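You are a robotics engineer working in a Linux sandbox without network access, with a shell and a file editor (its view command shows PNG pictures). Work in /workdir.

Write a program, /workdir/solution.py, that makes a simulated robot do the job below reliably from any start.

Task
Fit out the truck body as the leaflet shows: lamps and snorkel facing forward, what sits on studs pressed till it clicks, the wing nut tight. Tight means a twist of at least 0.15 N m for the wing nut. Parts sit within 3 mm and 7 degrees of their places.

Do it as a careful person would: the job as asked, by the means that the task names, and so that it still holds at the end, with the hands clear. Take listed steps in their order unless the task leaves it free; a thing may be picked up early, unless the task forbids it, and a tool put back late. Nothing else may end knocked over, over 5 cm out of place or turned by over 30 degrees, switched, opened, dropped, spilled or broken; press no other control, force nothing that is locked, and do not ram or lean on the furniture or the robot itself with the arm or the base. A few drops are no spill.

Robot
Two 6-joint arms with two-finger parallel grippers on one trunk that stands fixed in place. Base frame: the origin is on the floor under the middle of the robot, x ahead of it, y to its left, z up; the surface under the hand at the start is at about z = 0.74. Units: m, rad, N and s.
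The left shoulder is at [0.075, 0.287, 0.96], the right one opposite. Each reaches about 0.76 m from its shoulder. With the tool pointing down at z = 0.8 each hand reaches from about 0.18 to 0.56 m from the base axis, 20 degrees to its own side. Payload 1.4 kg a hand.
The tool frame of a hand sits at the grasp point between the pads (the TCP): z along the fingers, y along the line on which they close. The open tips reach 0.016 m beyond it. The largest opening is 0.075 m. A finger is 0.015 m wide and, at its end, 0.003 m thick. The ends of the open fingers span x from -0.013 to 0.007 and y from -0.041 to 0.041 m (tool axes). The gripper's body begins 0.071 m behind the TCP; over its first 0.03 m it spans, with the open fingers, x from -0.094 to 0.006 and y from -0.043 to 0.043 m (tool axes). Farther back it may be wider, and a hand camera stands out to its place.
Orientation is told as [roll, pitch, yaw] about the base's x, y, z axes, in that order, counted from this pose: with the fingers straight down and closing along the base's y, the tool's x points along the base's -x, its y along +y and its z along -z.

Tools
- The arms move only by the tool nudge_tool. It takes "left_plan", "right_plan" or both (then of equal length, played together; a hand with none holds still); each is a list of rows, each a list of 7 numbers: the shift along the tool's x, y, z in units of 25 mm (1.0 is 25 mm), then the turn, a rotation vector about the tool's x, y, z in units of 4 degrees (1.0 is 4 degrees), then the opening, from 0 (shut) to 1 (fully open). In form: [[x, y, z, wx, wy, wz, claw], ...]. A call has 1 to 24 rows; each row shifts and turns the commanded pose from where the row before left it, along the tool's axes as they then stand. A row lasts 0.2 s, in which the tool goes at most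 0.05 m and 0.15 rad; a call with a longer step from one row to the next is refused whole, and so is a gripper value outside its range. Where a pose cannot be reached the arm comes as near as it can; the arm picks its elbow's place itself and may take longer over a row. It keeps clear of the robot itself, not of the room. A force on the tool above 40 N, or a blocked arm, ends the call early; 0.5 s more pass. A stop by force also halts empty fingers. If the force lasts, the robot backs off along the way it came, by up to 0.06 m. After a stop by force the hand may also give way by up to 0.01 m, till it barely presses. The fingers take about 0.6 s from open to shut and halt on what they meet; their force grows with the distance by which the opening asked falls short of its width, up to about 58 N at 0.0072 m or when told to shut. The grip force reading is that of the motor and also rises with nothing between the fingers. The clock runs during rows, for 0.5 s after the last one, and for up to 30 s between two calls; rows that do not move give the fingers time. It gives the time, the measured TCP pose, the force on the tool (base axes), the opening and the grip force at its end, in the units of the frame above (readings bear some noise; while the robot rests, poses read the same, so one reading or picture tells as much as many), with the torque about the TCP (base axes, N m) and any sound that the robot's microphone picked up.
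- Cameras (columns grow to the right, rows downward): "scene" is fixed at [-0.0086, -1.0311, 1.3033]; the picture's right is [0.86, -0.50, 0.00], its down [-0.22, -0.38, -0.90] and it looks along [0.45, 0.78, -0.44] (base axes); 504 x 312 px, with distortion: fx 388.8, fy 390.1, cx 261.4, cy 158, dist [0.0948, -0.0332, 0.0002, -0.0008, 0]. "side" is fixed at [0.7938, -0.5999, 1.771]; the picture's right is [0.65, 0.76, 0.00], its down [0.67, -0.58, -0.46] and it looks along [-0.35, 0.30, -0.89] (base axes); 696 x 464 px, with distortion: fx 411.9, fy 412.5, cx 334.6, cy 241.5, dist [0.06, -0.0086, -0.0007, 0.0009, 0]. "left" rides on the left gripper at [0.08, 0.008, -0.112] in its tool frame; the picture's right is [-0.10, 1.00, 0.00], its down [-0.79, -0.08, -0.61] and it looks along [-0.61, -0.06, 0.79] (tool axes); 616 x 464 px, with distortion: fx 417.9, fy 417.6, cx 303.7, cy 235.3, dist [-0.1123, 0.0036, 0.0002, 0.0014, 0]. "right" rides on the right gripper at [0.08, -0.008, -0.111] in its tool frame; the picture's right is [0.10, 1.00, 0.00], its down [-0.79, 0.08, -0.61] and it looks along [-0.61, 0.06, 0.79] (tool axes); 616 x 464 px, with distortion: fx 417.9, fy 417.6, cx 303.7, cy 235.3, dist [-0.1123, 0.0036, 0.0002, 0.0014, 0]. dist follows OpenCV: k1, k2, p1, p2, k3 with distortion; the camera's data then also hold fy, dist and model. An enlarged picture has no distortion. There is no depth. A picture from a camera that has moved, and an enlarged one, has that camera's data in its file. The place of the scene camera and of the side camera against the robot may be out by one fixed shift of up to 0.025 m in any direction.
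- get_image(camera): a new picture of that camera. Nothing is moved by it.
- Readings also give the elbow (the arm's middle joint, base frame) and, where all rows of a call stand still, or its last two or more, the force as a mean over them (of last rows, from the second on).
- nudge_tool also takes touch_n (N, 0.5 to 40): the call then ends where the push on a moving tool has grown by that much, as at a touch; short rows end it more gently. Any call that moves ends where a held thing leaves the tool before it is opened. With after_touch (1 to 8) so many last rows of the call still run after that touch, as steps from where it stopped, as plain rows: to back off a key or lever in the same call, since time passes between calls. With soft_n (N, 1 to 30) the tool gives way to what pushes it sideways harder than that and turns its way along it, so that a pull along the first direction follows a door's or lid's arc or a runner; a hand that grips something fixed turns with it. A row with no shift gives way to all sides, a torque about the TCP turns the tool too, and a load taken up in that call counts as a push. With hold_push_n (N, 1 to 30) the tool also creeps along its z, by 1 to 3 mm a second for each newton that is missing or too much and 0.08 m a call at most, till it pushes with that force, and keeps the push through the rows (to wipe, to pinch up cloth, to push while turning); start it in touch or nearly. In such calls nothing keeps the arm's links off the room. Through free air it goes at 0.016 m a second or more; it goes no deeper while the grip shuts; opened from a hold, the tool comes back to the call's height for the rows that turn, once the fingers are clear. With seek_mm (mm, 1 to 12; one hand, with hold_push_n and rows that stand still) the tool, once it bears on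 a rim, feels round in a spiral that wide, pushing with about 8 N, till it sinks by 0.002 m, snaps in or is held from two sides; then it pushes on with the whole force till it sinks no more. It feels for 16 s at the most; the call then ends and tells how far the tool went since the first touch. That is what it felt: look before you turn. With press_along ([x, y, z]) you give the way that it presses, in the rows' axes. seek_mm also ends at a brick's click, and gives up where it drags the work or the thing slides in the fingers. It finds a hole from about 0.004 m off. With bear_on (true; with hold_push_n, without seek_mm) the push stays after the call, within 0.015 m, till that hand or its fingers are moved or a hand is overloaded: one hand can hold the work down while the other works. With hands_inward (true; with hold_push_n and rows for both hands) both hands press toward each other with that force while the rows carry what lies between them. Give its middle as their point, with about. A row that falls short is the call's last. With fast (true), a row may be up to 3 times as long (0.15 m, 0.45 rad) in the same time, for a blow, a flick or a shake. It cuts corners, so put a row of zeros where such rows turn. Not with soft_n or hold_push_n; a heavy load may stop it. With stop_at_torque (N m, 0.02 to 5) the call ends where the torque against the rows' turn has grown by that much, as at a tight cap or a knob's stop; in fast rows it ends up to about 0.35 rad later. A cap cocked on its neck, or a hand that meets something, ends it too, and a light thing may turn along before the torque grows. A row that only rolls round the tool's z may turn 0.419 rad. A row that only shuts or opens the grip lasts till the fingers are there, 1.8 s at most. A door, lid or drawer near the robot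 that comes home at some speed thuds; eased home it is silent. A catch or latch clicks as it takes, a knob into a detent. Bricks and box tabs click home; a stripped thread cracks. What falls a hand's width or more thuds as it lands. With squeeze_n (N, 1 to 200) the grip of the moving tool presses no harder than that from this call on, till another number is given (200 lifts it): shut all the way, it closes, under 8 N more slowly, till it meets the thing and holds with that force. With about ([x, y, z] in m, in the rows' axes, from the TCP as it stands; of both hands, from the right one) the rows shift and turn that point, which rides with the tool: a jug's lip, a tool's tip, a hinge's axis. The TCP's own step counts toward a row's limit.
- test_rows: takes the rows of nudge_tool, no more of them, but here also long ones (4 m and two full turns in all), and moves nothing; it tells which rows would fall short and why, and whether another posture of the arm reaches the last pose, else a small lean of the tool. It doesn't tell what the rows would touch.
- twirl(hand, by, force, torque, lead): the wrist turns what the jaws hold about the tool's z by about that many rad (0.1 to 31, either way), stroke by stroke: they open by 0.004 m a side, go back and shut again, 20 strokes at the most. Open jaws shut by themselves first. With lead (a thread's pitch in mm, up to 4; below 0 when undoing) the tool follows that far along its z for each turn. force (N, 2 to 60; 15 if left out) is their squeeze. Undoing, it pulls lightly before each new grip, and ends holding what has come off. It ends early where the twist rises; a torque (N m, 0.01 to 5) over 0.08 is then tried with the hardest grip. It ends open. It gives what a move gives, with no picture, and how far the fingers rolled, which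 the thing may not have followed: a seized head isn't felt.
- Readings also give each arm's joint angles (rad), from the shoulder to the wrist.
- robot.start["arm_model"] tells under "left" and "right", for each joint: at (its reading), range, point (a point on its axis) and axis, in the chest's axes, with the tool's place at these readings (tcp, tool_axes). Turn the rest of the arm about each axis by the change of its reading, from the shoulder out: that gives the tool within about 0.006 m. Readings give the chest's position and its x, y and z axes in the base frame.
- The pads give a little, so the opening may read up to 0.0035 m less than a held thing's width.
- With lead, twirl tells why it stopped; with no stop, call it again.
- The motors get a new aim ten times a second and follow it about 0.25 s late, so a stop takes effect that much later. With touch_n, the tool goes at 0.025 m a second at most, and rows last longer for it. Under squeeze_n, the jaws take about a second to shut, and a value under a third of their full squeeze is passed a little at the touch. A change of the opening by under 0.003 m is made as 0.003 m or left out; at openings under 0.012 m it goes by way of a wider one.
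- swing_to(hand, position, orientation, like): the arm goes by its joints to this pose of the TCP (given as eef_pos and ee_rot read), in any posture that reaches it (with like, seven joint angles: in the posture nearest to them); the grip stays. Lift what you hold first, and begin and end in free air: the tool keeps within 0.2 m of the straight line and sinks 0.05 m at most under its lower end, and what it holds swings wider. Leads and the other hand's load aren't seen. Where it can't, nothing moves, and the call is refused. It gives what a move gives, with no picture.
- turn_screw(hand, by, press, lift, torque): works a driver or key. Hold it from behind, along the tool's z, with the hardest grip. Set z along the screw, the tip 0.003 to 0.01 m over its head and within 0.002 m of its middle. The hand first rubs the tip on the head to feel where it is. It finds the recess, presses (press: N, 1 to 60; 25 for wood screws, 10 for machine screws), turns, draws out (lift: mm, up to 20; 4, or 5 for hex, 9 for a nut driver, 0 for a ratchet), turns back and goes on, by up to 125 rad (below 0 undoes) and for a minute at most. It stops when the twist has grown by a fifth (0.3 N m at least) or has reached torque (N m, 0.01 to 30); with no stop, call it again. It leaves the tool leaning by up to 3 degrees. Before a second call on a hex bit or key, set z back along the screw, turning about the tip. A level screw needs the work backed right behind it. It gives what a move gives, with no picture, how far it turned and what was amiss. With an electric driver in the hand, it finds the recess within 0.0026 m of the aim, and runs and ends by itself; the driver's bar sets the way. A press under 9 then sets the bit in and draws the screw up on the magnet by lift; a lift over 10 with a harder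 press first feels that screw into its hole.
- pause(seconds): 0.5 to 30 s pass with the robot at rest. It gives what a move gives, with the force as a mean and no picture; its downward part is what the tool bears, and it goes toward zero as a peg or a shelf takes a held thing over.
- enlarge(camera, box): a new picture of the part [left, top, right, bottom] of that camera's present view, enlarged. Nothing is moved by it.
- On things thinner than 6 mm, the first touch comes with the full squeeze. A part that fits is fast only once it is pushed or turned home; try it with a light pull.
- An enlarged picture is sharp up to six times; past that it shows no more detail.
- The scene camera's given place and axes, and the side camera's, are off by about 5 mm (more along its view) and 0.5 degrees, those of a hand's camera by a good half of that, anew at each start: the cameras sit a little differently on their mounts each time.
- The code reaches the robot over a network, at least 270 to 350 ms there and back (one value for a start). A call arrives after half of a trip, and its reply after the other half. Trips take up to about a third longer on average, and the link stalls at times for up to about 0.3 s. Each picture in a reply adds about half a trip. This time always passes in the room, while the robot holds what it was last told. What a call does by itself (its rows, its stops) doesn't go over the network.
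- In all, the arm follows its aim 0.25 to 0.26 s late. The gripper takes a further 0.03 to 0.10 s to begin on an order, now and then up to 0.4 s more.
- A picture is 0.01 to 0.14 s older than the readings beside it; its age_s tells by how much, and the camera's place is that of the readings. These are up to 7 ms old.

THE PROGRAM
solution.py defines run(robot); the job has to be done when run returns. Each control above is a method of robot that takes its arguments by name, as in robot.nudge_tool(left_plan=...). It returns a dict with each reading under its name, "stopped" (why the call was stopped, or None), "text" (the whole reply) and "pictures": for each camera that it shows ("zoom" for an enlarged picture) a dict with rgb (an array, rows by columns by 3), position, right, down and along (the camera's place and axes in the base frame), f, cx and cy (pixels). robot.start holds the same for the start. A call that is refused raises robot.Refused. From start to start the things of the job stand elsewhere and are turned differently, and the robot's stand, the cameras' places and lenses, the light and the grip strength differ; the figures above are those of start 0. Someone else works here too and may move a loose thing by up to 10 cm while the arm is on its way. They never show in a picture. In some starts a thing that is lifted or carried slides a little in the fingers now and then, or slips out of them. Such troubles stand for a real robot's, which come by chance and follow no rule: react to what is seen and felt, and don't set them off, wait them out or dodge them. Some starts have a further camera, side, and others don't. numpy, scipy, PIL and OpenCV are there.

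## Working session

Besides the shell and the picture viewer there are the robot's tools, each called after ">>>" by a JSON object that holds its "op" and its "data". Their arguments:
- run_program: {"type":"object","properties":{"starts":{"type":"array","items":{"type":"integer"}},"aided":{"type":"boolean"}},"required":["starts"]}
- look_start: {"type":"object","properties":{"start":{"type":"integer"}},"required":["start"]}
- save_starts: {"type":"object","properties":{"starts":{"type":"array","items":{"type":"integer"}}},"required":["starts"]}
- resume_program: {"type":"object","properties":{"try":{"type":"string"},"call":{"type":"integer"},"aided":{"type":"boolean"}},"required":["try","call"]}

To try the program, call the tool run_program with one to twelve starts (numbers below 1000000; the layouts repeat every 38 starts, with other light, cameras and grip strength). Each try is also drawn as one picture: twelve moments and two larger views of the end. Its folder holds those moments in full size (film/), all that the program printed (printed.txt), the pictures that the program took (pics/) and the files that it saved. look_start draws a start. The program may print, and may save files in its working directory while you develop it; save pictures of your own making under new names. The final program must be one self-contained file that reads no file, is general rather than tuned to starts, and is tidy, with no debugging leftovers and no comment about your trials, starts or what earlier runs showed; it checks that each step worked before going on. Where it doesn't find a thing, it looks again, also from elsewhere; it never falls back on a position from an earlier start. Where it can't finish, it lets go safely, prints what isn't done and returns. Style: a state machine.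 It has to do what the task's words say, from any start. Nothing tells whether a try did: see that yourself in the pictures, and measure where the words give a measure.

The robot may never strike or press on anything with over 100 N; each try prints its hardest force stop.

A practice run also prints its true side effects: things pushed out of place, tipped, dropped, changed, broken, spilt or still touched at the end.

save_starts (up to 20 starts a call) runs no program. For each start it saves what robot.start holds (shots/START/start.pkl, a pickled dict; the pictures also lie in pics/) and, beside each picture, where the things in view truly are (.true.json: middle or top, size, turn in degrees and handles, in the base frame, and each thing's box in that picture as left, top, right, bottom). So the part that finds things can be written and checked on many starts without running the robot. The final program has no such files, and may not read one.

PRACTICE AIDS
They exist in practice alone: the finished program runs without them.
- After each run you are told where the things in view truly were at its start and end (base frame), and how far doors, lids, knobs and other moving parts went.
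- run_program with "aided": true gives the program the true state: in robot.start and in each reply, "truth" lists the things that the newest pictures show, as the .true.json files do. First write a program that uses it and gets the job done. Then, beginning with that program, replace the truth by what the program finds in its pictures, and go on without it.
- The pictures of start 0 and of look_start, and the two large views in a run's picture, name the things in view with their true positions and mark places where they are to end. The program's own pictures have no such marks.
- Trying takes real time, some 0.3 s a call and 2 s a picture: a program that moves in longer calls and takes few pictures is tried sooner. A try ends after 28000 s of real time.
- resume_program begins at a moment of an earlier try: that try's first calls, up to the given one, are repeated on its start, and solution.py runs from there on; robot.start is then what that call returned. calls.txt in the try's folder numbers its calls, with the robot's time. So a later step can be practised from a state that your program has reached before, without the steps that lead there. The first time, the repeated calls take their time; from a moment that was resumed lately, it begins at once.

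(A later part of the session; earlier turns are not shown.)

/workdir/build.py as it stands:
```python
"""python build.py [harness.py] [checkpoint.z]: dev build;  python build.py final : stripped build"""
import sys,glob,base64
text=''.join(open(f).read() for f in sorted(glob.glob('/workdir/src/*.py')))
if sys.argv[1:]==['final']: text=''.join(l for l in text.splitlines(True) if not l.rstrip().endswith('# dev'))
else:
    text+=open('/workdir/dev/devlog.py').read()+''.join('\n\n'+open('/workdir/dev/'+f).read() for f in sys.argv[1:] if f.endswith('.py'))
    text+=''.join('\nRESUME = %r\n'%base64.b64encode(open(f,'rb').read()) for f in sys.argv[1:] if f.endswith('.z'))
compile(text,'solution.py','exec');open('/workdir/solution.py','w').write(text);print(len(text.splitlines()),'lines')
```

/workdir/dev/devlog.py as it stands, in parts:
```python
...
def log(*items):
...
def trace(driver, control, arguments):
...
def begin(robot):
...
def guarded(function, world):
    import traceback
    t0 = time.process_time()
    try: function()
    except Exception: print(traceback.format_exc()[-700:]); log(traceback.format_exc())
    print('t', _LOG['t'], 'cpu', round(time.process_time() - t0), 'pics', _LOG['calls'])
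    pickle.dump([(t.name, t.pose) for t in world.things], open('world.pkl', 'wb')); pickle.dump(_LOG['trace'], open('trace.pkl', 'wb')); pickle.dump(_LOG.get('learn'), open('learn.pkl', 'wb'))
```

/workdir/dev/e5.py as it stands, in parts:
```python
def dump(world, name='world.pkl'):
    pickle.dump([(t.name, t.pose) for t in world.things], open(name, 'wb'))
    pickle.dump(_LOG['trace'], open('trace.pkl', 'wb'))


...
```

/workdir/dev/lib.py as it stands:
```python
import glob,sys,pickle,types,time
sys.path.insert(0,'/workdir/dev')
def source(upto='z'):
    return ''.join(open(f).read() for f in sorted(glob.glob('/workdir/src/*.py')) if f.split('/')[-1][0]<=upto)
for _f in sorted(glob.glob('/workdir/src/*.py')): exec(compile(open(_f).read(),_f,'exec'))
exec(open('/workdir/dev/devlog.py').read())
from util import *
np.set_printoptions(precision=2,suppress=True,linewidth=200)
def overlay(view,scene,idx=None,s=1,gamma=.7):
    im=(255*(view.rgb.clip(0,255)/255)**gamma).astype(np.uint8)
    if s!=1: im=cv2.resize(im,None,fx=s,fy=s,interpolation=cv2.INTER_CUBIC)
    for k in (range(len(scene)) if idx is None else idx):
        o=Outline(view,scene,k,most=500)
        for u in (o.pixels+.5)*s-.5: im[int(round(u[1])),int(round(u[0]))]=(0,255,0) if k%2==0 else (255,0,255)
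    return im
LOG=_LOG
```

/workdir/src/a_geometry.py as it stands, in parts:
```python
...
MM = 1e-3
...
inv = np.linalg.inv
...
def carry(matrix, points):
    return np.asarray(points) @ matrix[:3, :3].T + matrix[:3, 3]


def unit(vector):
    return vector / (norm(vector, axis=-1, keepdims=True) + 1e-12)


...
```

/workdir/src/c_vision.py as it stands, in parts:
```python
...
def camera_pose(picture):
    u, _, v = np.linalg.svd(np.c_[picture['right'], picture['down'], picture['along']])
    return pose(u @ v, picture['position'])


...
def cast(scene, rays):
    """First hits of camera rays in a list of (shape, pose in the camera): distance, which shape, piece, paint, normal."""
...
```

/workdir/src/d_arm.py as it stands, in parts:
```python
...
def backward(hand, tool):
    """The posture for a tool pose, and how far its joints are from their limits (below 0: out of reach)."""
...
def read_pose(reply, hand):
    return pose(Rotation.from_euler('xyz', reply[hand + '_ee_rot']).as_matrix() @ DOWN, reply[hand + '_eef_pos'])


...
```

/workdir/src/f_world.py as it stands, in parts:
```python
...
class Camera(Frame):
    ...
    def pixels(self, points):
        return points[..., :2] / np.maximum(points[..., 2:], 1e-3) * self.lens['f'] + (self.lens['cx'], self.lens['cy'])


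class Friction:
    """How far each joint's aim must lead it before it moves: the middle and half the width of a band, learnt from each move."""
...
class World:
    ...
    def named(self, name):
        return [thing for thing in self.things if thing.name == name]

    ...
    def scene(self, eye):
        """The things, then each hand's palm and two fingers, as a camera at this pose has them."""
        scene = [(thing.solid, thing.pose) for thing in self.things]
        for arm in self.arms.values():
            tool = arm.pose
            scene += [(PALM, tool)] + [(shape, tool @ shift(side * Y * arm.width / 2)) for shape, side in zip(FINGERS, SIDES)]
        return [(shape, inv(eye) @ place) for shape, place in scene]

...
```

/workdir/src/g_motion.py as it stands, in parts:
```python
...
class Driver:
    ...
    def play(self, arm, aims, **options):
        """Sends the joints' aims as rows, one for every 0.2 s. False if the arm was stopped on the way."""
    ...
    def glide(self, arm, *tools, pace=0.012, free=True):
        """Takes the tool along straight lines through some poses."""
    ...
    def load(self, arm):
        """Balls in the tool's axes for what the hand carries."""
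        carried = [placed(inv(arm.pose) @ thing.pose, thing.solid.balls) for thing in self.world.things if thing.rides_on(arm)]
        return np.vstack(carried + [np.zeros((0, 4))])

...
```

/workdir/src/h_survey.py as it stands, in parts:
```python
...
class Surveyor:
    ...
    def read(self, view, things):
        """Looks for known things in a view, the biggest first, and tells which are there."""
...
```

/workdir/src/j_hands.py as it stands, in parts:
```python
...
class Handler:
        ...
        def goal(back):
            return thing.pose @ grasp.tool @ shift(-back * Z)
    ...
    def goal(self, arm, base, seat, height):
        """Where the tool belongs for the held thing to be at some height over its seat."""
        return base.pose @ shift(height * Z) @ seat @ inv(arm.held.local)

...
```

```bash
cd /workdir && cut -c1-200 runs/024_start14/log.txt | head -110
```

```text
   0.0   start [-0.19 -0.12 8.50 -1.21 0.26 0.23] F [1.90 -1.60 -0.30] 50.20
 329.0     trim 1.12 [0.00 0.00 0.00 0.00 8.54 20.28] [0.00 0.00 0.00 -2.00 2.00 15.00]
 330.5     trim 1.18 [0.00 0.00 0.00 0.00 3.63 -8.38] [0.00 0.00 0.00 2.00 7.00 -3.00]
 331.9     trim 0.63 [0.00 0.00 0.00 0.00 0.00 8.20] [0.00 0.00 0.00 -2.00 0.00 7.00]
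 333.4     trim 0.56 [0.00 0.00 0.00 0.00 0.00 -4.16] [0.00 0.00 0.00 0.00 0.00 0.00]
 334.8     trim 0.56 [0.00 0.00 0.00 0.00 0.00 -4.16] [0.00 0.00 0.00 2.00 0.00 -5.00]
 336.2     trim 0.56 [0.00 0.00 0.00 0.00 0.00 6.59] [0.00 0.00 0.00 0.00 0.00 3.00]
 337.8     trim 0.44 [0.00 0.00 0.00 0.00 0.00 3.08] [0.00 0.00 -2.00 0.00 0.00 0.00]
 339.2     trim 0.48 [0.00 0.00 0.00 0.00 0.00 -1.27] [-2.00 0.00 2.00 0.00 0.00 0.00]
 340.7     trim 0.52 [0.00 0.00 0.00 0.00 0.00 4.71] [4.00 0.00 2.00 0.00 0.00 3.00]
 342.1     trim 1.21 [0.00 0.00 0.00 0.00 7.27 10.90] [0.00 0.00 0.00 0.00 7.00 11.00]
 343.6     trim 0.64 [0.00 0.00 0.00 0.00 0.00 -1.30] [0.00 0.00 0.00 0.00 0.00 -5.00]
 345.0     trim 0.68 [0.00 0.00 0.00 0.00 0.00 4.44] [0.00 0.00 0.00 0.00 0.00 1.00]
 346.4     trim 0.66 [0.00 0.00 0.00 0.00 0.00 3.28] [0.00 0.00 0.00 0.00 0.00 0.00]
 347.8     trim 0.66 [0.00 0.00 0.00 0.00 0.00 3.28] [0.00 0.00 0.00 0.00 0.00 2.00]
 349.2     trim 0.63 [0.00 0.00 0.00 0.00 0.00 0.95] [0.00 0.00 0.00 0.00 0.00 0.00]
 350.7     trim 0.63 [0.00 0.00 0.00 0.00 0.00 0.95] [0.00 0.00 2.00 0.00 0.00 0.00]
 350.7   settled 16 1.06
 350.7   at [0.45 0.37 10.84 0.07 0.19 -1.56] F [-6.50 5.40 -1.30] 50.00
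 352.1     trim 1.47 [0.00 0.00 0.00 -6.16 0.00 -9.50] [1.00 1.00 -2.00 0.00 0.00 -7.00]
 353.6     trim 1.47 [0.00 0.00 -5.93 0.00 0.00 -11.96] [0.00 0.00 0.00 -2.00 0.00 -10.00]
 355.0     trim 1.19 [0.00 0.00 -4.02 0.00 0.00 0.00] [0.00 -1.00 0.00 0.00 0.00 2.00]
 356.4     trim 1.08 [0.00 0.00 -3.56 0.00 0.00 0.00] [0.00 0.00 0.00 0.00 0.00 0.00]
 357.8     trim 1.08 [0.00 0.00 -3.56 0.00 0.00 0.00] [0.00 1.00 -2.00 0.00 0.00 -2.00]
 359.2     trim 0.78 [0.00 0.00 -2.54 0.00 0.00 0.00] [0.00 0.00 0.00 0.00 0.00 0.00]
 360.6     trim 0.78 [0.00 0.00 -2.54 0.00 0.00 0.00] [0.00 0.00 2.00 0.00 0.00 0.00]
 362.0     trim 1.19 [0.00 0.00 -4.29 0.00 0.00 -2.48] [0.00 0.00 -11.00 0.00 0.00 0.00]
 363.5     trim 1.90 [0.00 0.00 5.67 0.00 0.00 -6.94] [0.00 0.00 6.00 0.00 0.00 -5.00]
 363.5   settled 9 0.34
 363.5   at [-1.07 -0.22 12.69 0.42 0.54 -0.39] F [-0.70 1.00 -0.60] 50.00
 364.9     trim 3.01 [7.00 0.00 0.00 0.00 0.00 -24.45] [6.00 0.00 0.00 2.00 0.00 -23.00]
 366.3     trim 0.91 [0.00 0.00 0.00 0.00 0.00 13.92] [0.00 0.00 5.00 -2.00 0.00 10.00]
 367.7     trim 0.98 [0.00 0.00 0.00 -2.71 0.00 5.86] [0.00 0.00 0.00 -3.00 0.00 0.00]
 369.2     trim 0.35 [0.00 0.00 0.00 0.00 0.00 4.43] [0.00 0.00 0.00 0.00 0.00 0.00]
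 370.6     trim 0.35 [0.00 0.00 0.00 0.00 0.00 4.43] [0.00 0.00 0.00 0.00 0.00 2.00]
 370.6   settled 5 0.27
 370.6   at [1.33 -1.92 11.38 0.77 0.46 0.46] F [-3.80 4.30 -0.30] 50.00
 372.0     trim 4.44 [0.00 0.00 0.00 0.00 21.08 -5.01] [0.00 0.00 -2.00 0.00 19.00 -2.00]
 373.4     trim 1.08 [0.00 0.00 0.00 0.00 0.00 -14.27] [0.00 0.00 0.00 0.00 0.00 -10.00]
 374.8     trim 0.71 [0.00 0.00 0.00 0.00 0.00 -3.77] [0.00 0.00 2.00 0.00 0.00 -4.00]
 376.2     trim 0.58 [0.00 0.00 0.00 0.00 0.00 4.38] [1.00 0.00 0.00 -2.00 0.00 2.00]
 377.6     trim 0.95 [0.00 0.00 0.00 0.00 0.00 -10.49] [0.00 0.00 0.00 0.00 0.00 -5.00]
 379.1     trim 0.77 [0.00 0.00 0.00 0.00 0.00 -5.07] [0.00 0.00 2.00 0.00 0.00 -5.00]
 380.5     trim 0.76 [0.00 0.00 0.00 0.00 3.88 15.83] [0.00 0.00 0.00 0.00 4.00 14.00]
 381.9     trim 0.54 [0.00 0.00 0.00 0.00 0.00 1.20] [0.00 0.00 -2.00 0.00 -2.00 0.00]
 383.4     trim 0.75 [0.00 0.00 0.00 0.00 0.00 -4.62] [0.00 0.00 0.00 0.00 2.00 0.00]
 384.8     trim 0.75 [0.00 0.00 1.87 0.00 0.00 0.00] [0.00 0.00 -2.00 0.00 0.00 0.00]
 386.2     trim 1.10 [0.00 0.00 3.36 0.00 0.00 0.00] [0.00 0.00 5.00 0.00 0.00 0.00]
 387.8     trim 0.56 [0.00 0.00 0.00 0.00 0.00 4.08] [0.00 0.00 0.00 0.00 0.00 3.00]
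 389.2     trim 0.51 [0.00 0.00 0.00 0.00 0.00 1.16] [0.00 0.00 0.00 0.00 0.00 0.00]
 390.6     trim 0.51 [0.00 0.00 0.00 0.00 0.00 1.16] [0.00 0.00 0.00 0.00 0.00 0.00]
 392.1     trim 0.51 [0.00 0.00 0.00 0.00 0.00 1.16] [0.00 0.00 0.00 0.00 0.00 0.00]
 393.5     trim 0.51 [0.00 0.00 0.00 0.00 0.00 1.16] [0.00 0.00 0.00 0.00 0.00 0.00]
 393.5   settled 16 0.51
 393.5   at [-0.78 1.96 11.43 1.95 1.16 0.33] F [2.90 -2.80 0.50] 50.00
 394.9     trim 1.75 [0.00 0.00 3.10 0.00 0.00 -15.53] [0.00 0.00 2.00 0.00 0.00 -16.00]
 396.4     trim 0.76 [0.00 0.00 0.00 0.00 0.00 -0.78] [0.00 0.00 -2.00 0.00 0.00 -1.00]
 397.8     trim 0.99 [0.00 0.00 2.44 0.00 0.00 0.00] [0.00 0.00 0.00 0.00 0.00 0.00]
 399.2     trim 0.99 [0.00 0.00 2.44 0.00 0.00 0.00] [0.00 2.00 0.00 0.00 0.00 0.00]
 400.6     trim 0.81 [0.00 2.16 0.00 0.00 0.00 0.00] [0.00 -2.00 2.00 0.00 0.00 0.00]
 402.0     trim 0.71 [0.00 0.00 0.00 0.00 0.00 1.95] [0.00 0.00 0.00 0.00 0.00 0.00]
 403.5     trim 0.71 [0.00 0.00 0.00 0.00 0.00 1.95] [0.00 0.00 0.00 0.00 0.00 3.00]
 405.0     trim 0.70 [0.00 0.00 0.00 0.00 0.00 -1.59] [2.00 0.00 0.00 0.00 0.00 0.00]
 406.5     trim 1.45 [0.00 2.52 0.00 0.00 9.34 11.85] [-2.00 -1.00 4.00 -2.00 7.00 9.00]
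 407.9     trim 0.65 [0.00 0.00 0.00 0.00 0.00 -0.00] [0.00 0.00 0.00 0.00 0.00 -2.00]
 409.3     trim 0.66 [0.00 0.00 0.00 0.00 0.00 2.37] [2.00 0.00 0.00 2.00 0.00 4.00]
 410.8     trim 0.85 [0.00 0.00 0.00 0.00 5.16 15.14] [0.00 0.00 0.00 0.00 5.00 10.00]
 412.2     trim 0.65 [0.00 0.00 0.00 0.00 0.00 4.37] [0.00 0.00 -2.00 0.00 0.00 5.00]
 413.6     trim 0.72 [0.00 0.00 0.00 0.00 0.00 -4.88] [0.00 0.00 2.00 2.00 2.00 -3.00]
 415.0     trim 1.02 [0.00 0.00 0.00 0.00 0.00 13.07] [0.00 0.00 0.00 0.00 0.00 7.00]
 416.5     trim 0.74 [0.00 0.00 0.00 0.00 0.00 5.67] [0.00 0.00 -2.00 0.00 0.00 5.00]
 416.5   settled 16 0.67
 416.5   at [-0.34 3.31 9.94 2.19 1.33 -0.92] F [0.10 0.20 -1.10] 50.00
 417.9     trim 2.32 [0.00 0.00 -6.10 0.00 -9.86 -7.93] [0.00 0.00 0.00 0.00 -2.00 -2.00]
 419.3     trim 2.36 [0.00 0.00 -6.15 0.00 -9.25 -5.75] [0.00 0.00 -2.00 0.00 -2.00 -3.00]
 420.7     trim 2.13 [0.00 0.00 0.00 0.00 0.00 32.25] [0.00 0.00 2.00 0.00 0.00 28.00]
 422.1     trim 1.21 [0.00 0.00 -6.16 0.00 -8.32 -29.88] [0.00 -2.00 0.00 0.00 -2.00 -26.00]
 423.8     trim 1.96 [0.00 -4.45 0.00 0.00 0.00 22.35] [0.00 2.00 0.00 0.00 2.00 19.00]
 425.2     trim 1.26 [0.00 -5.50 0.00 0.00 -2.07 0.00] [0.00 -2.00 5.00 -4.00 -2.00 0.00]
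 426.6     trim 1.44 [0.00 -7.01 0.00 0.00 -1.52 0.00] [0.00 0.00 0.00 0.00 -5.00 0.00]
 428.0     trim 1.57 [0.00 -9.51 0.00 0.00 0.00 -13.35] [0.00 0.00 -2.00 0.00 0.00 -12.00]
 429.4     trim 1.33 [0.00 -7.25 0.00 0.00 0.00 -1.84] [0.00 0.00 0.00 2.00 0.00 -2.00]
 430.9     trim 1.82 [0.00 -9.45 0.00 0.00 0.00 2.28] [2.00 -2.00 0.00 0.00 0.00 3.00]
 432.3     trim 1.96 [0.00 -6.61 0.00 0.00 7.91 6.03] [0.00 -7.00 -1.00 0.00 0.00 7.00]
 433.7     trim 1.96 [0.00 0.00 0.00 0.00 7.05 -7.90] [0.00 0.00 0.00 0.00 2.00 -2.00]
 435.2     trim 1.73 [0.00 0.00 0.00 0.00 6.26 -5.84] [-2.00 0.00 -6.00 0.00 0.00 -3.00]
 436.6     trim 2.37 [0.00 6.14 0.00 0.00 0.00 -26.43] [2.00 0.00 0.00 0.00 -2.00 -23.00]
 438.0     trim 1.38 [0.00 8.16 0.00 0.00 4.93 9.06] [-2.00 0.00 -1.00 0.00 4.00 11.00]
 439.5     trim 1.98 [0.00 8.21 0.00 0.00 0.00 -13.77] [2.00 0.00 0.00 0.00 0.00 -16.00]
 439.5   settled 16 1.41
 439.5   at [-1.52 0.55 16.94 1.91 1.83 0.38] F [0.30 -0.90 0.20] 50.00
 440.9     trim 3.43 [0.00 12.83 0.00 0.00 -13.65 0.00] [0.00 0.00 1.00 -2.00 -2.00 0.00]
 442.4     trim 3.46 [0.00 14.12 0.00 0.00 -12.84 0.00] [-2.00 2.00 -1.00 2.00 -5.00 0.00]
 443.8     trim 2.79 [0.00 11.79 0.00 0.00 -10.19 0.00] [0.00 9.00 1.00 0.00 -2.00 0.00]
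 445.2     trim 1.90 [0.00 2.62 0.00 0.00 -9.07 0.00] [2.00 1.00 -1.00 0.00 -5.00 0.00]
 446.6     trim 0.95 [0.00 4.33 0.00 0.00 0.00 11.84] [0.00 0.00 0.00 0.00 0.00 9.00]
 448.2     trim 0.89 [0.00 3.97 0.00 0.00 -1.17 0.00] [-2.00 7.00 0.00 0.00 -2.00 0.00]
 449.6     trim 0.76 [0.00 -3.00 0.00 0.00 0.00 0.00] [0.00 0.00 -2.00 2.00 0.00 0.00]
 451.1     trim 0.68 [0.00 -2.32 0.00 0.00 0.00 0.00] [2.00 0.00 2.00 -2.00 0.00 0.00]
 452.5     trim 0.71 [0.00 -2.18 0.00 0.00 0.00 0.00] [-2.00 0.00 -2.00 0.00 0.00 0.00]
 453.9     trim 0.74 [0.00 0.00 0.00 0.00 0.00 -1.85] [2.00 0.00 2.00 0.00 0.00 -2.00]
 455.3     trim 0.73 [0.00 -2.58 0.00 0.00 0.00 0.00] [0.00 0.00 0.00 0.00 0.00 0.00]
 456.8     trim 0.73 [0.00 -2.58 0.00 0.00 0.00 0.00] [-2.00 0.00 0.00 -2.00 0.00 0.00]
 458.2     trim 0.80 [0.00 0.00 0.00 0.00 0.00 0.00] [0.00 0.00 8.00 -9.00 2.00 0.00]
 459.7     trim 1.15 [0.00 -15.60 10.64 0.00 0.00 7.08] [0.00 -1.00 2.00 0.00 0.00 2.00]
 461.1     trim 1.03 [0.00 -15.45 8.86 0.00 0.00 5.52] [0.00 0.00 2.00 0.00 0.00 5.00]
 462.5     trim 1.09 [0.00 -15.64 7.09 0.00 0.00 1.53] [0.00 -2.00 0.00 0.00 0.00 2.00]
 462.5   settled 16 1.01
 462.5   at [1.71 -0.71 5.53 1.48 0.74 -0.16] F [-0.30 -0.70 -1.90] 50.00
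 464.1     trim 3.28 [0.00 -16.65 0.00 0.00 5.16 12.92] [0.00 -7.00 -2.00 6.00 1.00 12.00]
```

```bash
cd /workdir && python - <<'EOF'
import pickle,numpy as np
np.set_printoptions(precision=1,suppress=True,linewidth=220)
T=pickle.load(open('runs/024_start14/trace.pkl','rb'))
Q=np.array([t['left'][0] for t in T])*1e3
for j in range(6): print(j,sorted(set(np.round(Q[2:,j]).astype(int)))[:40])
O=pickle.load(open('runs/021_start14/out.pkl','rb'))
R=np.array([o[3] for o in O])*1e3
for j in range(6): print(j,sorted(set(np.round(R[:,j]).astype(int))))
for o in O[:24]: print(o[0],o[3]*1e3,o[2]*1e3-o[3]*1e3,o[4]*1e3,o[5]*1e3)
EOF
```

```text
0 [np.int64(-857), np.int64(-855), np.int64(-853), np.int64(-852), np.int64(-846), np.int64(-845), np.int64(-843), np.int64(-841), np.int64(-840)]
1 [np.int64(986), np.int64(988), np.int64(991), np.int64(993), np.int64(995), np.int64(997), np.int64(998), np.int64(1000), np.int64(1002), np.int64(1004), np.int64(1005)]
2 [np.int64(867), np.int64(873), np.int64(874), np.int64(876), np.int64(878), np.int64(880), np.int64(881), np.int64(883), np.int64(885), np.int64(887), np.int64(888), np.int64(890), np.int64(892), np.int64(894), np.int64(895)]
3 [np.int64(820), np.int64(822), np.int64(824), np.int64(826), np.int64(827), np.int64(829), np.int64(831), np.int64(833), np.int64(836), np.int64(838)]
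4 [np.int64(1868), np.int64(1875), np.int64(1882), np.int64(1896), np.int64(1898), np.int64(1899), np.int64(1901), np.int64(1903), np.int64(1905), np.int64(1906), np.int64(1908), np.int64(1910), np.int64(1912), np.int64(1913), np.int64(1915), np.int64(1917), np.int64(1919)]
5 [np.int64(517), np.int64(518), np.int64(520), np.int64(522), np.int64(524), np.int64(525), np.int64(527), np.int64(529), np.int64(531), np.int64(534), np.int64(538), np.int64(539), np.int64(541), np.int64(543), np.int64(545), np.int64(546), np.int64(548), np.int64(550), np.int64(552), np.int64(553), np.int64(555), np.int64(557), np.int64(559), np.int64(560), np.int64(562), np.int64(564), np.int64(565), np.int64(567), np.int64(571), np.int64(572), np.int64(574), np.int64(576), np.int64(578)]
0 [np.int64(620), np.int64(621), np.int64(623), np.int64(625), np.int64(627), np.int64(628), np.int64(630), np.int64(632)]
1 [np.int64(379), np.int64(380), np.int64(382), np.int64(384), np.int64(386), np.int64(387), np.int64(389), np.int64(391), np.int64(393), np.int64(394)]
2 [np.int64(1489), np.int64(1496), np.int64(1497), np.int64(1499), np.int64(1501), np.int64(1503), np.int64(1504), np.int64(1506), np.int64(1508), np.int64(1510), np.int64(1511), np.int64(1513), np.int64(1515), np.int64(1517), np.int64(1518), np.int64(1520)]
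3 [np.int64(1269), np.int64(1271), np.int64(1272), np.int64(1274), np.int64(1276), np.int64(1281), np.int64(1283), np.int64(1285), np.int64(1286), np.int64(1288), np.int64(1290), np.int64(1292), np.int64(1293), np.int64(1295), np.int64(1297), np.int64(1299), np.int64(1300), np.int64(1302), np.int64(1304), np.int64(1312)]
4 [np.int64(1508), np.int64(1510), np.int64(1511), np.int64(1513), np.int64(1515), np.int64(1517), np.int64(1518), np.int64(1520), np.int64(1522), np.int64(1524), np.int64(1525), np.int64(1527)]
5 [np.int64(-995), np.int64(-993), np.int64(-991), np.int64(-990), np.int64(-988), np.int64(-986), np.int64(-984), np.int64(-983), np.int64(-981)]
0 [ 627.  386. 1510. 1288. 1510. -983.] [ 0.9 -0.3  0.2 -1.3 -0.3  0.7] [ 347.7 -124.   942.5] [  68.  -28. 1608.]
0 [ 625.  386. 1510. 1286. 1510. -986.] [ 2.2 -0.8  1.5 -1.7  0.9  2.1] [ 348.2 -124.2  942.3] [  66.  -28. 1609.]
0 [ 627.  391. 1504. 1288. 1511. -984.] [ 1.2  0.3  1.9 -1.4  0.4  1.1] [ 348.7 -123.5  941.7] [  68.  -26. 1609.]
0 [ 623.  387. 1506. 1288. 1513. -984.] [ 0.1  1.   0.4  0.6 -1.  -1. ] [ 349.3 -125.4  942.7] [  67.  -26. 1606.]
0 [ 625.  387. 1508. 1288. 1511. -984.] [ 0.8  1.5 -0.2 -0.5  0.4  0.6] [ 348.6 -124.6  942.2] [  68.  -26. 1607.]
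0 [ 625.  391. 1506. 1290. 1511. -984.] [ 0.7  0.4 -1.  -1.  -0.6 -0.5] [ 348.8 -124.3  941.9] [  70.  -26. 1608.]
0 [ 623.  389. 1508. 1285. 1511. -986.] [ 0.3  0.1  0.5 -1.5 -0.   0.2] [ 349.7 -124.8  941.7] [  66.  -28. 1607.]
0 [ 627.  391. 1501. 1292. 1513. -983.] [-0.2  0.4  0.1 -1.4  1.1  0.9] [ 349.4 -124.1  942.9] [  66.  -24. 1607.]
0 [ 623.  386. 1508. 1286. 1508. -984.] [ 0.2 -1.   2.  -2.2 -0.4 -0. ] [ 349.  -124.6  942.6] [  66.  -32. 1605.]
0 [ 627.  387. 1511. 1286. 1513. -988.] [ 0.4  1.4  0.6  0.8 -0.8  0.3] [ 347.9 -124.7  941.4] [  70.  -24. 1613.]
0 [ 623.  386. 1506. 1288. 1511. -984.] [ 0.9  0.1  1.4 -0.5 -0.  -2.2] [ 349.1 -125.   943. ] [  66.  -28. 1608.]
0 [ 623.  384. 1508. 1292. 1510. -986.] [ 1.1 -0.5  2.  -2.8 -0.1 -0.1] [ 348.1 -125.4  943.3] [  68.  -28. 1608.]
1 [ 623.  391. 1501. 1290. 1508. -988.] [ 0.8  0.4 -0.6 -1.1 -1.4  0.5] [ 349.9 -123.6  942.8] [  68.  -32. 1609.]
1 [ 628.  380. 1510. 1288. 1510. -986.] [ 0.3  1.2  0.5 -1.1 -0.9 -0.8] [ 347.7 -123.8  943.8] [  65.  -31. 1613.]
1 [ 625.  382. 1510. 1288. 1508. -991.] [ 1.3  0.9 -0.8  0.6  0.1  0. ] [ 348.1 -124.3  943.6] [  67.  -31. 1615.]
1 [ 627.  380. 1513. 1285. 1513. -991.] [ 0.3 -0.3  3.3 -2.1 -0.2  0.3] [ 348.  -124.9  943. ] [  63.  -28. 1616.]
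1 [ 625.  386. 1504. 1290. 1510. -988.] [ 0.4 -0.8  3.3 -2.4 -0.7  2.3] [ 348.7 -124.3  943.3] [  66.  -30. 1609.]
1 [ 625.  391. 1501. 1288. 1508. -988.] [ 1.  -0.3  0.7 -1.3 -0.3  0.7] [ 349.8 -123.   942.7] [  66.  -32. 1611.]
1 [ 623.  391. 1501. 1290. 1510. -988.] [ 1.6  0.7 -0.1 -1.4  1.   1.5] [ 350.1 -124.   942.7] [  66.  -28. 1609.]
1 [ 623.  391. 1506. 1283. 1508. -988.] [ 0.3  1.3  1.  -0.5  0.3  0. ] [ 350.  -124.1  940.9] [  68.  -30. 1609.]
1 [ 625.  387. 1504. 1288. 1510. -988.] [-0.3  0.8  0.3 -0.9 -0.1  1.6] [ 349.6 -124.1  943.1] [  65.  -30. 1609.]
1 [ 627.  387. 1504. 1290. 1510. -991.] [-1.4  1.6 -0.6 -0.  -1.6  0.3] [ 349.1 -123.9  943.1] [  68.  -30. 1614.]
1 [ 623.  386. 1503. 1292. 1508. -990.] [-0.1  1.5 -0.1 -0.6  0.3  1.6] [ 349.3 -124.8  943.6] [  68.  -30. 1609.]
1 [ 623.  391. 1499. 1293. 1510. -988.] [ 0.9 -0.1  1.5 -1.5 -0.1  0.7] [ 349.7 -124.4  943.1] [  68.  -28. 1609.]
```

```bash
cd /workdir && cat > dev/e10.py <<'EOF'
def run(robot):
    W, D, S, extra = begin(robot); H = Handler(S); rng = np.random.default_rng(0); out = []
    def go():
        seat, hand = extra; arm = W.arms[hand]; thing = arm.held; base = W.named('truck')[0]
        D.glide(arm, H.goal(arm, base, seat, 0.04)); D.glide(arm, H.goal(arm, base, seat, 0.03))
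        point = carry(base.pose, MM * np.array([-158.0, -52, 76.6]))
        c = W.cameras[hand].pixels(carry(inv(W.cameras[hand].pose), point)); box = [float(v) for v in (c[0] - 100, c[1] - 75, c[0] + 100, c[1] + 75)]
        def rec(mode, pic=True):
            r = D.reply
            p = D.robot.enlarge(camera=hand, box=box)['pictures']['zoom'] if pic else None
            out.append((mode, arm.aim.copy(), arm.q.copy(), read_pose(r, hand), p, point))
        mid = arm.aim.copy(); half = Friction.HALVES
        for k in range(10): D.play(arm, [mid] * 2); rec('still')
        end = mid + half; start = end - 2 * half - 0.02
        for k in range(14):
            D.play(arm, [start] * 2 + [start + (end - start) * s for s in np.arange(1, 4) / 3] + [end] * 3); rec('all')
        for j in (1, 2, 3, 4):
            e = np.eye(6)[j]
            D.play(arm, [mid - half - 0.02] * 3 + [mid + half] * 4 + [mid]); rec('reset', False)
            for k in range(10):
                D.play(arm, [mid - e * (half + 0.015)] * 3 + [mid + e * half * s for s in (0, .5, 1, 1, 1, 1)]); rec(f'j{j}', j == 3)
    guarded(go, W); pickle.dump(out, open('out.pkl', 'wb'))
EOF
python build.py e10.py runs/018_start14/k0133_cooleraligned.z
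```

```text
2108 lines
```

>>> {"op": "resume_program", "data": {"try": "018_start14", "call": 133}}

```text
start 14: the program ran to its end; ended at 329 s after 4 calls; force stops 0; side effects: cool box is still touched; picture: runs/025_start14/film.png
truly, at the start (base frame, m): truck body middle [0.467, -0.247, 0.818], turned -87.0 degrees; fuel can middle [0.628, 0.021, 0.763], turned 53.0 degrees; water can middle [0.315, -0.161, 0.763], turned -80.0 degrees; model extinguisher middle [0.545, 0.228, 0.763], turned 74.0 degrees; spare tyre middle [0.313, 0.284, 0.757], turned 80.0 degrees; roof rack middle [0.546, -0.646, 0.756], turned -160.0 degrees; spot lamp middle [0.253, -0.17, 0.747], turned 170.0 degrees; spot lamp middle [0.263, -0.276, 0.747], turned -32.0 degrees; spot lamp middle [0.289, -0.427, 0.747], turned -64.0 degrees; spot lamp middle [0.296, -0.593, 0.747], turned 5.0 degrees; recovery board middle [0.272, -0.079, 0.756], turned -83.0 degrees; recovery board middle [0.322, -0.072, 0.756], turned -83.0 degrees; cargo case middle [0.309, -0.222, 0.754], turned -171.0 degrees; snorkel middle [0.31, -0.683, 0.748], turned 10.0 degrees; winch middle [0.617, -0.305, 0.751], turned -77.0 degrees; bull bar middle [0.382, -0.65, 0.748], turned -170.0 degrees
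truly, at the end (base frame, m): truck body middle [0.467, -0.247, 0.818], turned -87.0 degrees; water can middle [0.315, -0.161, 0.763], turned -80.0 degrees; spare tyre middle [0.313, 0.284, 0.757], turned 80.0 degrees; roof rack middle [0.546, -0.646, 0.756], turned -160.0 degrees; spot lamp middle [0.253, -0.17, 0.747], turned 170.0 degrees; spot lamp middle [0.263, -0.276, 0.747], turned -32.0 degrees; spot lamp middle [0.289, -0.427, 0.747], turned -64.0 degrees; spot lamp middle [0.296, -0.593, 0.747], turned 5.0 degrees; recovery board middle [0.272, -0.079, 0.756], turned -83.0 degrees; recovery board middle [0.322, -0.072, 0.756], turned -83.0 degrees; cargo case middle [0.309, -0.222, 0.754], turned -171.0 degrees; snorkel middle [0.31, -0.683, 0.748], turned 10.0 degrees; winch middle [0.617, -0.305, 0.751], turned -77.0 degrees; bull bar middle [0.382, -0.65, 0.748], turned -170.0 degrees; cool box middle [0.409, -0.136, 0.847], turned -88.0 degrees; wing nut middle [0.355, 0.079, 0.747], turned 150.0 degrees
')
                                                ~~~^^^^^^^^^
  File "solution.py", line 2094, in rec
    p = D.robot.enlarge(camera=hand, box=box)['pictures']['zoom'] if pic else None
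        ~~~~~~~~~~~~~~~^^^^^^^^^^^^^^^^^^^^^^
  File "solution.py", line 2057, in call
    self.count += 1; r = getattr(self.robot, name)(**arguments); _LOG['t'] = r.get('time_s', _LOG['t']); return r
                         ~~~~~~~~~~~~~~~~~~~~~~~~~^^^^^^^^^^^^^
    return self._answer()
           ~~~~~~~~~~~~^^
Refused: -46.75865689934 is not a number from 0 to 464

t 328.4 cpu 0 pics 0
```

```bash
cd /workdir/dev && cat > t8.py <<'EOF'
from lib import *
O=pickle.load(open('/workdir/runs/025_start14/out.pkl','rb'))
ref=None
for mode,aim,q,T,p,pt in O:
    s=''
    if p is not None:
        g=cv2.GaussianBlur(cv2.cvtColor(np.ascontiguousarray(p['rgb']),cv2.COLOR_RGB2GRAY).astype(np.float32),(0,0),1.5)
        loc=carry(inv(camera_pose(p)),pt);pred=loc[:2]/loc[2]*p['f']+(p['cx'],p['cy']);sc=loc[2]/p['f']*1e3
        if ref is None: h,w=g.shape;ref=g[h//2-90:h//2+70,w//2-110:w//2+110];p0=pred
        r=cv2.matchTemplate(g,ref,cv2.TM_CCOEFF_NORMED);y,x=np.unravel_index(r.argmax(),r.shape)
        x=min(max(x,1),r.shape[1]-2);y=min(max(y,1),r.shape[0]-2)
        sub=lambda a,b,c:.5*(a-c)/(a-2*b+c)
        m=np.array([x+sub(*r[y,x-1:x+2])-(w//2-110),y+sub(*r[y-1:y+2,x])-(h//2-90)])
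        s=f'seen {m*sc} read {(pred-p0)*sc} diff {(m-pred+p0)*sc} {r.max():.2f}'
    print(mode,((backward('left',T)[0]-O[0][2])*1e3).round(1),((q-O[0][2])*1e3).round(),((T[:3,3]-O[0][3][:3,3])*1e3).round(1),s)
EOF
python t8.py
```

```text
(no output)
```

```bash
cd /workdir && python - <<'EOF'
p='dev/e10.py';s=open(p).read()
s=s.replace("        def rec(","""        cam = W.cameras[hand]; c = np.array([c[0], 80.0]); box = [float(v) for v in (c[0] - 100, c[1] - 75, c[0] + 100, c[1] + 75)]
        ray = unit(np.r_[(c - (cam.lens['cx'], cam.lens['cy'])) / cam.lens['f'], 1])[None]
        point = carry(cam.pose, ray[0] * cast(W.scene(cam.pose), ray)[0][0]); log(point)
        def rec(""")
open(p,'w').write(s)
EOF
sed -i 's/025_start14/026_start14/' dev/t8.py; python build.py e10.py runs/018_start14/k0133_cooleraligned.z
```

```text
2111 lines
```

>>> {"op": "resume_program", "data": {"try": "018_start14", "call": 133}}

```text
start 14: the program ran to its end; ended at 508 s after 104 calls; force stops 0; side effects: cool box is still touched; picture: runs/026_start14/film.png
truly, at the start (base frame, m): truck body middle [0.467, -0.247, 0.818], turned -87.0 degrees; fuel can middle [0.628, 0.021, 0.763], turned 53.0 degrees; water can middle [0.315, -0.161, 0.763], turned -80.0 degrees; model extinguisher middle [0.545, 0.228, 0.763], turned 74.0 degrees; spare tyre middle [0.313, 0.284, 0.757], turned 80.0 degrees; roof rack middle [0.546, -0.646, 0.756], turned -160.0 degrees; spot lamp middle [0.253, -0.17, 0.747], turned 170.0 degrees; spot lamp middle [0.263, -0.276, 0.747], turned -32.0 degrees; spot lamp middle [0.289, -0.427, 0.747], turned -64.0 degrees; spot lamp middle [0.296, -0.593, 0.747], turned 5.0 degrees; recovery board middle [0.272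, -0.079, 0.756], turned -83.0 degrees; recovery board middle [0.322, -0.072, 0.756], turned -83.0 degrees; cargo case middle [0.309, -0.222, 0.754], turned -171.0 degrees; snorkel middle [0.31, -0.683, 0.748], turned 10.0 degrees; winch middle [0.617, -0.305, 0.751], turned -77.0 degrees; bull bar middle [0.382, -0.65, 0.748], turned -170.0 degrees
truly, at the end (base frame, m): truck body middle [0.467, -0.247, 0.818], turned -87.0 degrees; water can middle [0.315, -0.161, 0.763], turned -80.0 degrees; spare tyre middle [0.313, 0.284, 0.757], turned 80.0 degrees; roof rack middle [0.546, -0.646, 0.756], turned -160.0 degrees; spot lamp middle [0.253, -0.17, 0.747], turned 170.0 degrees; spot lamp middle [0.263, -0.276, 0.747], turned -32.0 degrees; spot lamp middle [0.289, -0.427, 0.747], turned -64.0 degrees; spot lamp middle [0.296, -0.593, 0.747], turned 5.0 degrees; recovery board middle [0.272, -0.079, 0.756], turned -83.0 degrees; recovery board middle [0.322, -0.072, 0.756], turned -83.0 degrees; cargo case middle [0.309, -0.222, 0.754], turned -171.0 degrees; snorkel middle [0.31, -0.683, 0.748], turned 10.0 degrees; winch middle [0.617, -0.305, 0.751], turned -77.0 degrees; bull bar middle [0.382, -0.65, 0.748], turned -170.0 degrees; cool box middle [0.411, -0.133, 0.848], turned -87.0 degrees; wing nut middle [0.355, 0.079, 0.747], turned 150.0 degrees
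t 508.1 cpu 1 pics 0
```

```bash
cd /workdir/dev && python t8.py
```

```text
still [-0.6  1.6 -2.1 -0.1 -0.1 -0.9] [0. 0. 0. 0. 0. 0.] [0. 0. 0.] seen [-0. -0.] read [0. 0.] diff [-0. -0.] 1.00
still [-0.5  2.1 -3.3  0.7  0.  -0.8] [0. 0. 0. 0. 0. 0.] [0.1 0.  0.1] seen [-0.06 -0.15] read [-0.15 -0.19] diff [0.09 0.05] 1.00
still [-0.4 -0.5  1.7 -4.   0.2 -1.3] [0. 0. 0. 0. 0. 0.] [ 0.2 -0.1  0.2] seen [-0.11 -0.3 ] read [-0.28 -0.32] diff [0.17 0.02] 1.00
still [-0.4  0.5 -0.5 -2.8  0.2 -1.3] [ 0.  0. -2.  0.  0.  0.] [ 0.3 -0.2  0.3] seen [-0.17 -0.44] read [-0.32 -0.52] diff [0.15 0.08] 1.00
still [-0.6  0.5 -1.3 -2.1  0.1 -1.6] [ 0.  0. -2.  0.  0.  0.] [ 0.2 -0.3  0.5] seen [-0.23 -0.58] read [-0.45 -0.56] diff [ 0.22 -0.03] 0.99
still [-0.5  2.  -4.7  0.4  1.   0.5] [ 0.  0. -2.  0.  0.  0.] [ 0.3 -0.4  0.6] seen [-0.26 -0.7 ] read [-0.5  -0.76] diff [0.23 0.06] 0.99
still [-0.6  1.6 -4.1 -0.3  0.1  0.2] [ 0.  0. -2.  0.  0.  0.] [ 0.4 -0.4  0.7] seen [-0.31 -0.81] read [-0.63 -0.87] diff [0.31 0.06] 0.99
still [ 0.4  0.6 -5.3 -0.3  0.7 -1.3] [ 2.  0. -6.  1.  2.  0.] [ 0.9 -0.4  1.6] seen [-0.37 -2.09] read [-1.04 -2.07] diff [ 0.67 -0.02] 0.96
still [ 0.5  2.2 -9.1  2.6  1.6  0.7] [ 2.  1. -7.  1.  2.  0.] [ 1.  -0.5  1.8] seen [-0.45 -2.27] read [-1.2 -2.3] diff [0.75 0.02] 0.95
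still [  0.4   2.7 -10.4   3.4   1.6   0.6] [ 2.  1. -7.  3.  2.  0.] [ 1.  -0.6  1.9] seen [-0.48 -2.44] read [-1.25 -2.51] diff [0.77 0.07] 0.95
all [ 1.   6.  -8.9  7.2  1.6  3.6] [ 2.  3. -4.  5.  0.  2.] [ 0.4  0.8 -0.6] seen [0.12 0.38] read [-0.16  1.34] diff [ 0.28 -0.95] 1.00
all [  6.9  13.6 -15.8  12.7   3.7   5.3] [  7.  12. -13.  10.   3.   6.] [ 2.5  2.9 -2.8] seen [-0.61  4.02] read [-1.72  4.64] diff [ 1.11 -0.62] 0.92
all [  2.9  18.4 -22.8  14.7  -0.1  -2.7] [  3.  14. -16.  12.   2.  -3.] [ 1.4  1.3 -3.4] seen [-0.34  3.35] read [-0.64  4.2 ] diff [ 0.31 -0.85] 0.98
all [ 3.2 12.9 -0.1  6.1 -2.1  4.2] [ 3. 14. -2.  8. -2.  4.] [ 0.2  3.8 -7.1] seen [-1.57  7.15] read [ 1.51 10.03] diff [-3.08 -2.88] 0.83
all [  6.   17.5 -11.5  15.2   3.4   4.8] [ 7. 14. -6. 14.  3.  4.] [ 0.8  4.1 -6.4] seen [-1.02  7.1 ] read [0.79 9.01] diff [-1.81 -1.9 ] 0.86
all [  3.2  17.6 -16.6  16.9   1.9   5.8] [  3.  14. -11.  14.   2.   6.] [ 0.4  2.7 -5. ] seen [-0.16  6.12] read [0.39 6.53] diff [-0.55 -0.41] 0.92
all [  0.9  13.2 -18.8  10.2  -1.5  -2.6] [  2.  14. -21.  14.  -2.  -1.] [ 1.1  0.3 -1.6] seen [-0.46  0.69] read [-1.03  1.54] diff [ 0.57 -0.86] 0.99
all [ 4.2  9.2 -9.6 15.3  4.9  3.3] [ 5.  8. -9. 17.  3.  4.] [ 0.   3.1 -2.5] seen [0.94 4.07] read [1.29 4.75] diff [-0.35 -0.67] 0.96
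all [  5.9  12.6 -25.3  17.5   2.3   8.9] [  7.  10. -21.  15.   2.   9.] [3.2 1.8 0.4] seen [-0.42  2.69] read [-2.03  3.87] diff [ 1.61 -1.18] 0.91
all [  3.9   7.9 -17.1  16.8   3.1   1. ] [  3.   7. -14.  15.   2.   0.] [1.  2.  0.4] seen [0.4  0.33] read [-0.63  1.44] diff [ 1.03 -1.11] 0.97
all [ 4.1  7.7 -6.3  8.2  6.1  6.1] [ 5.  5. -2.  7.  7.  6.] [ 0.6  2.2 -2.3] seen [0.2  2.75] read [-0.07  3.5 ] diff [ 0.26 -0.76] 0.99
all [ 4.1  0.9  8.3  2.5  2.1 -1.2] [5. 1. 6. 5. 3. 0.] [-0.2  3.7 -3. ] seen [0.68 5.12] read [1.07 5.31] diff [-0.39 -0.19] 0.93
all [ 4.3  3.   5.7 13.7  5.3  3.6] [ 5.  0. 13.  8.  5.  2.] [-1.8  5.1 -3.9] seen [0.51 6.57] read [3.26 7.69] diff [-2.75 -1.12] 0.84
all [  4.7   9.8 -15.7  18.7   3.4   7.5] [  5.   8. -13.  17.   3.   7.] [ 1.   3.  -1.2] seen [0.34 2.95] read [-0.21  3.95] diff [ 0.55 -1.  ] 0.98
reset [  3.5  11.3 -21.9  25.4   1.1   2.6] [  3.   8. -18.  24.   0.   2.] [ 0.4  3.  -0.5] 
j1 [  1.8   4.2 -19.8  18.1   0.8   0.3] [  2.   1. -14.  15.   0.   0.] [0.8 1.  3.1] 
j1 [  0.9   6.2 -16.2  15.4  -0.3   0.3] [  2.   5. -14.  15.   0.   0.] [0.3 1.1 1. ] 
j1 [ 1.1  6.7 -2.1  5.5  1.3  0.9] [2. 5. 0. 7. 0. 0.] [-0.5  1.8 -3. ] 
j1 [ 1.5  9.  -5.4  6.5  1.4  1.3] [2. 7. 0. 5. 0. 0.] [-0.1  1.7 -3.3] 
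j1 [ 0.8  8.5 -5.   5.7 -0.2  1.3] [ 2.  7. -2.  5.  0.  0.] [-0.1  1.5 -3.1] 
j1 [ 0.6  3.5 -2.7  4.6 -0.4  0. ] [2. 0. 3. 1. 0. 0.] [-0.1  1.3 -1.1] 
j1 [ 0.4  1.2  3.6  0.5 -0.5 -0.2] [2. 0. 5. 0. 0. 0.] [-0.4  1.5 -1.6] 
j1 [ 0.6  2.6  1.   1.8 -0.4 -0. ] [2. 0. 5. 0. 0. 0.] [-0.2  1.4 -1.6] 
j1 [  0.6  13.8 -12.9   4.5  -0.4   0.1] [  2.  12. -11.   3.   0.   0.] [ 0.9  0.2 -3.4] 
j1 [  0.1  12.9 -12.    4.3  -0.6  -0.5] [  0.  12. -11.   5.   0.   0.] [ 0.6  0.1 -3.2] 
reset [ 1.1  7.1 -5.8 19.   0.1  1.9] [ 2.  3.  0. 17.  0.  2.] [-1.8  3.7 -2.9] 
j2 [ 1.6  6.9  9.9 10.6 -0.2  0.7] [ 2.  5. 15.  8.  0.  2.] [-2.8  5.2 -7.2] 
j2 [  1.1   6.7 -13.3   9.8  -0.    1.6] [ 2.  5. -7.  7.  0.  2.] [0.8 0.7 0.2] 
j2 [  0.6   5.9 -13.5   9.2  -0.6   0.8] [  2.   5. -11.   8.   0.   2.] [0.8 0.4 0.7] 
j2 [ 1.4  7.1 -6.4 13.3 -0.2  1.3] [ 2.  5. -2. 10.  0.  2.] [-0.7  2.7 -2.4] 
j2 [  1.1   7.6 -12.1  14.6  -0.5   1.8] [ 2.  5. -6. 10.  0.  2.] [-0.1  1.9 -1. ] 
j2 [ 1.5  6.3 -9.1 14.5  0.   0.9] [ 2.  5. -6. 14.  0.  2.] [-0.4  2.4 -1.2] 
j2 [ 1.4  6.5 -3.7 11.5  0.2  2.3] [ 2.  5.  0. 10.  0.  2.] [-0.8  2.8 -2.8] 
j2 [  2.3   5.2 -10.1   9.7  -1.4   1.3] [ 3.  5. -9. 10.  0.  2.] [1.1 1.7 0. ] 
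j2 [  2.2   8.4 -18.8  13.3  -0.4   0.8] [  3.   5. -13.  10.   0.   2.] [1.5 0.9 0.8] 
j2 [ 2.4  6.1  1.1 10.8 -1.4  0.6] [ 3.  5.  3. 10.  0.  2.] [-0.9  4.  -4.1] 
reset [ 2.5 -1.  21.4 -1.8 -0.6  2.7] [ 3. -4. 26. -4.  0.  2.] [-1.7  4.9 -5.9] 
j3 [ 3.4 -2.  -5.   4.7  1.   2.1] [ 3. -4. -2.  5.  0.  2.] [1.7 1.4 2.6] seen [-0.21 -0.25] read [-1.67 -0.74] diff [1.46 0.48] 0.86
j3 [ 2.6 -2.7 -4.   3.7 -0.2  2.9] [ 3. -4. -2.  3.  0.  2.] [1.6 1.2 2.7] seen [-0.29 -0.4 ] read [-1.71 -0.94] diff [1.42 0.54] 0.85
j3 [ 3.6 -1.9 -4.7 -0.   0.   2.8] [ 3. -4. -2.  0.  0.  2.] [2.6 0.8 2.7] seen [-0.64 -0.97] read [-2.84 -1.48] diff [2.2  0.51] 0.83
j3 [ 3.3 -2.9 -3.   6.8  0.2  2.9] [ 3. -4. -2.  7.  0.  2.] [1.2 2.1 2.3] seen [0.07 0.4 ] read [-1.34 -0.01] diff [1.41 0.41] 0.89
j3 [ 1.  -2.4 -4.8  5.4 -2.   1.9] [ 2. -4. -2.  5.  0.  2.] [0.9 1.  2.6] seen [-0.2  -0.29] read [-1.44 -1.26] diff [1.24 0.97] 0.86
j3 [ 3.9 -2.2 -4.4  6.  -0.3  2.1] [ 5. -4. -2.  5.  0.  2.] [1.8 2.  2.4] seen [-0.1  -0.16] read [-2.   -0.23] diff [1.9  0.07] 0.87
j3 [ 3.4 -3.  -2.2  0.6  1.1  3.2] [ 3. -4. -4.  3.  0.  2.] [2.  1.1 2.5] seen [-0.49 -0.86] read [-2.32 -1.37] diff [1.83 0.51] 0.84
j3 [ 3.8 -2.7  5.9  7.4  2.   2.6] [ 3. -4.  6.  8.  0.  2.] [-0.3  3.8 -0.6] seen [0.9  4.49] read [0.79 3.67] diff [0.1  0.82] 0.97
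j3 [ 3.8 -2.2 -2.9 22.3  1.   3.5] [ 3. -4.  0. 22.  0.  2.] [-1.1  5.   0.9] seen [1.94 3.97] read [2.18 3.78] diff [-0.24  0.19] 0.96
j3 [  3.4  -1.1 -11.5  10.3   1.    2.1] [ 3. -4. -9. 10.  0.  2.] [1.8 1.3 3.8] seen [ 0.03 -1.47] read [-1.85 -1.83] diff [1.88 0.36] 0.84
reset [ 4.4 -0.6 -1.6 14.9  3.4  3.7] [ 5. -4.  3. 12.  2.  2.] [-0.3  4.   0.2] 
j4 [ 2.6 -1.  -4.6 11.7 -3.2  2. ] [ 3. -2. -2. 12. -4.  2.] [0.7 2.9 1.4] 
j4 [ 3.  -1.7 -3.7 10.9 -0.3  2.1] [ 3. -2. -2. 12.  0.  2.] [0.5 2.7 1.6] 
j4 [ 2.6 -2.  -3.2 10.7 -4.   1.8] [ 3. -2. -2. 12. -2.  2.] [0.8 3.  1.5] 
j4 [ 3.4 -0.3 -6.4 12.8  0.7  2.7] [ 5. -2. -2. 12.  2.  4.] [0.6 2.7 1.6] 
j4 [ 3.1 -1.3 -4.9 11.1 -1.1  2.1] [ 3. -2. -4. 12.  0.  2.] [0.8 2.7 1.7] 
j4 [ 2.8 -0.8 -6.6 11.6 -2.1  1.6] [ 3. -2. -4. 12. -4.  2.] [0.9 2.5 1.9] 
j4 [ 3.4 -3.3  1.5  5.1  0.1  1.9] [ 3. -2.  0.  8.  2.  2.] [0.8 2.6 1.2] 
j4 [ 3.   0.2 -6.  10.8 -1.1  2. ] [ 3. -2.  0.  8.  0.  2.] [0.9 2.5 1.3] 
j4 [ 3.4 -0.3 -5.   9.8 -1.8  2.3] [ 3. -2. -2.  8. -4.  2.] [1.2 2.7 1.3] 
j4 [ 2.7 -2.6 -0.2  6.5  0.6  3.1] [ 3. -2.  0.  8.  0.  4.] [0.5 2.3 1.3] 
```

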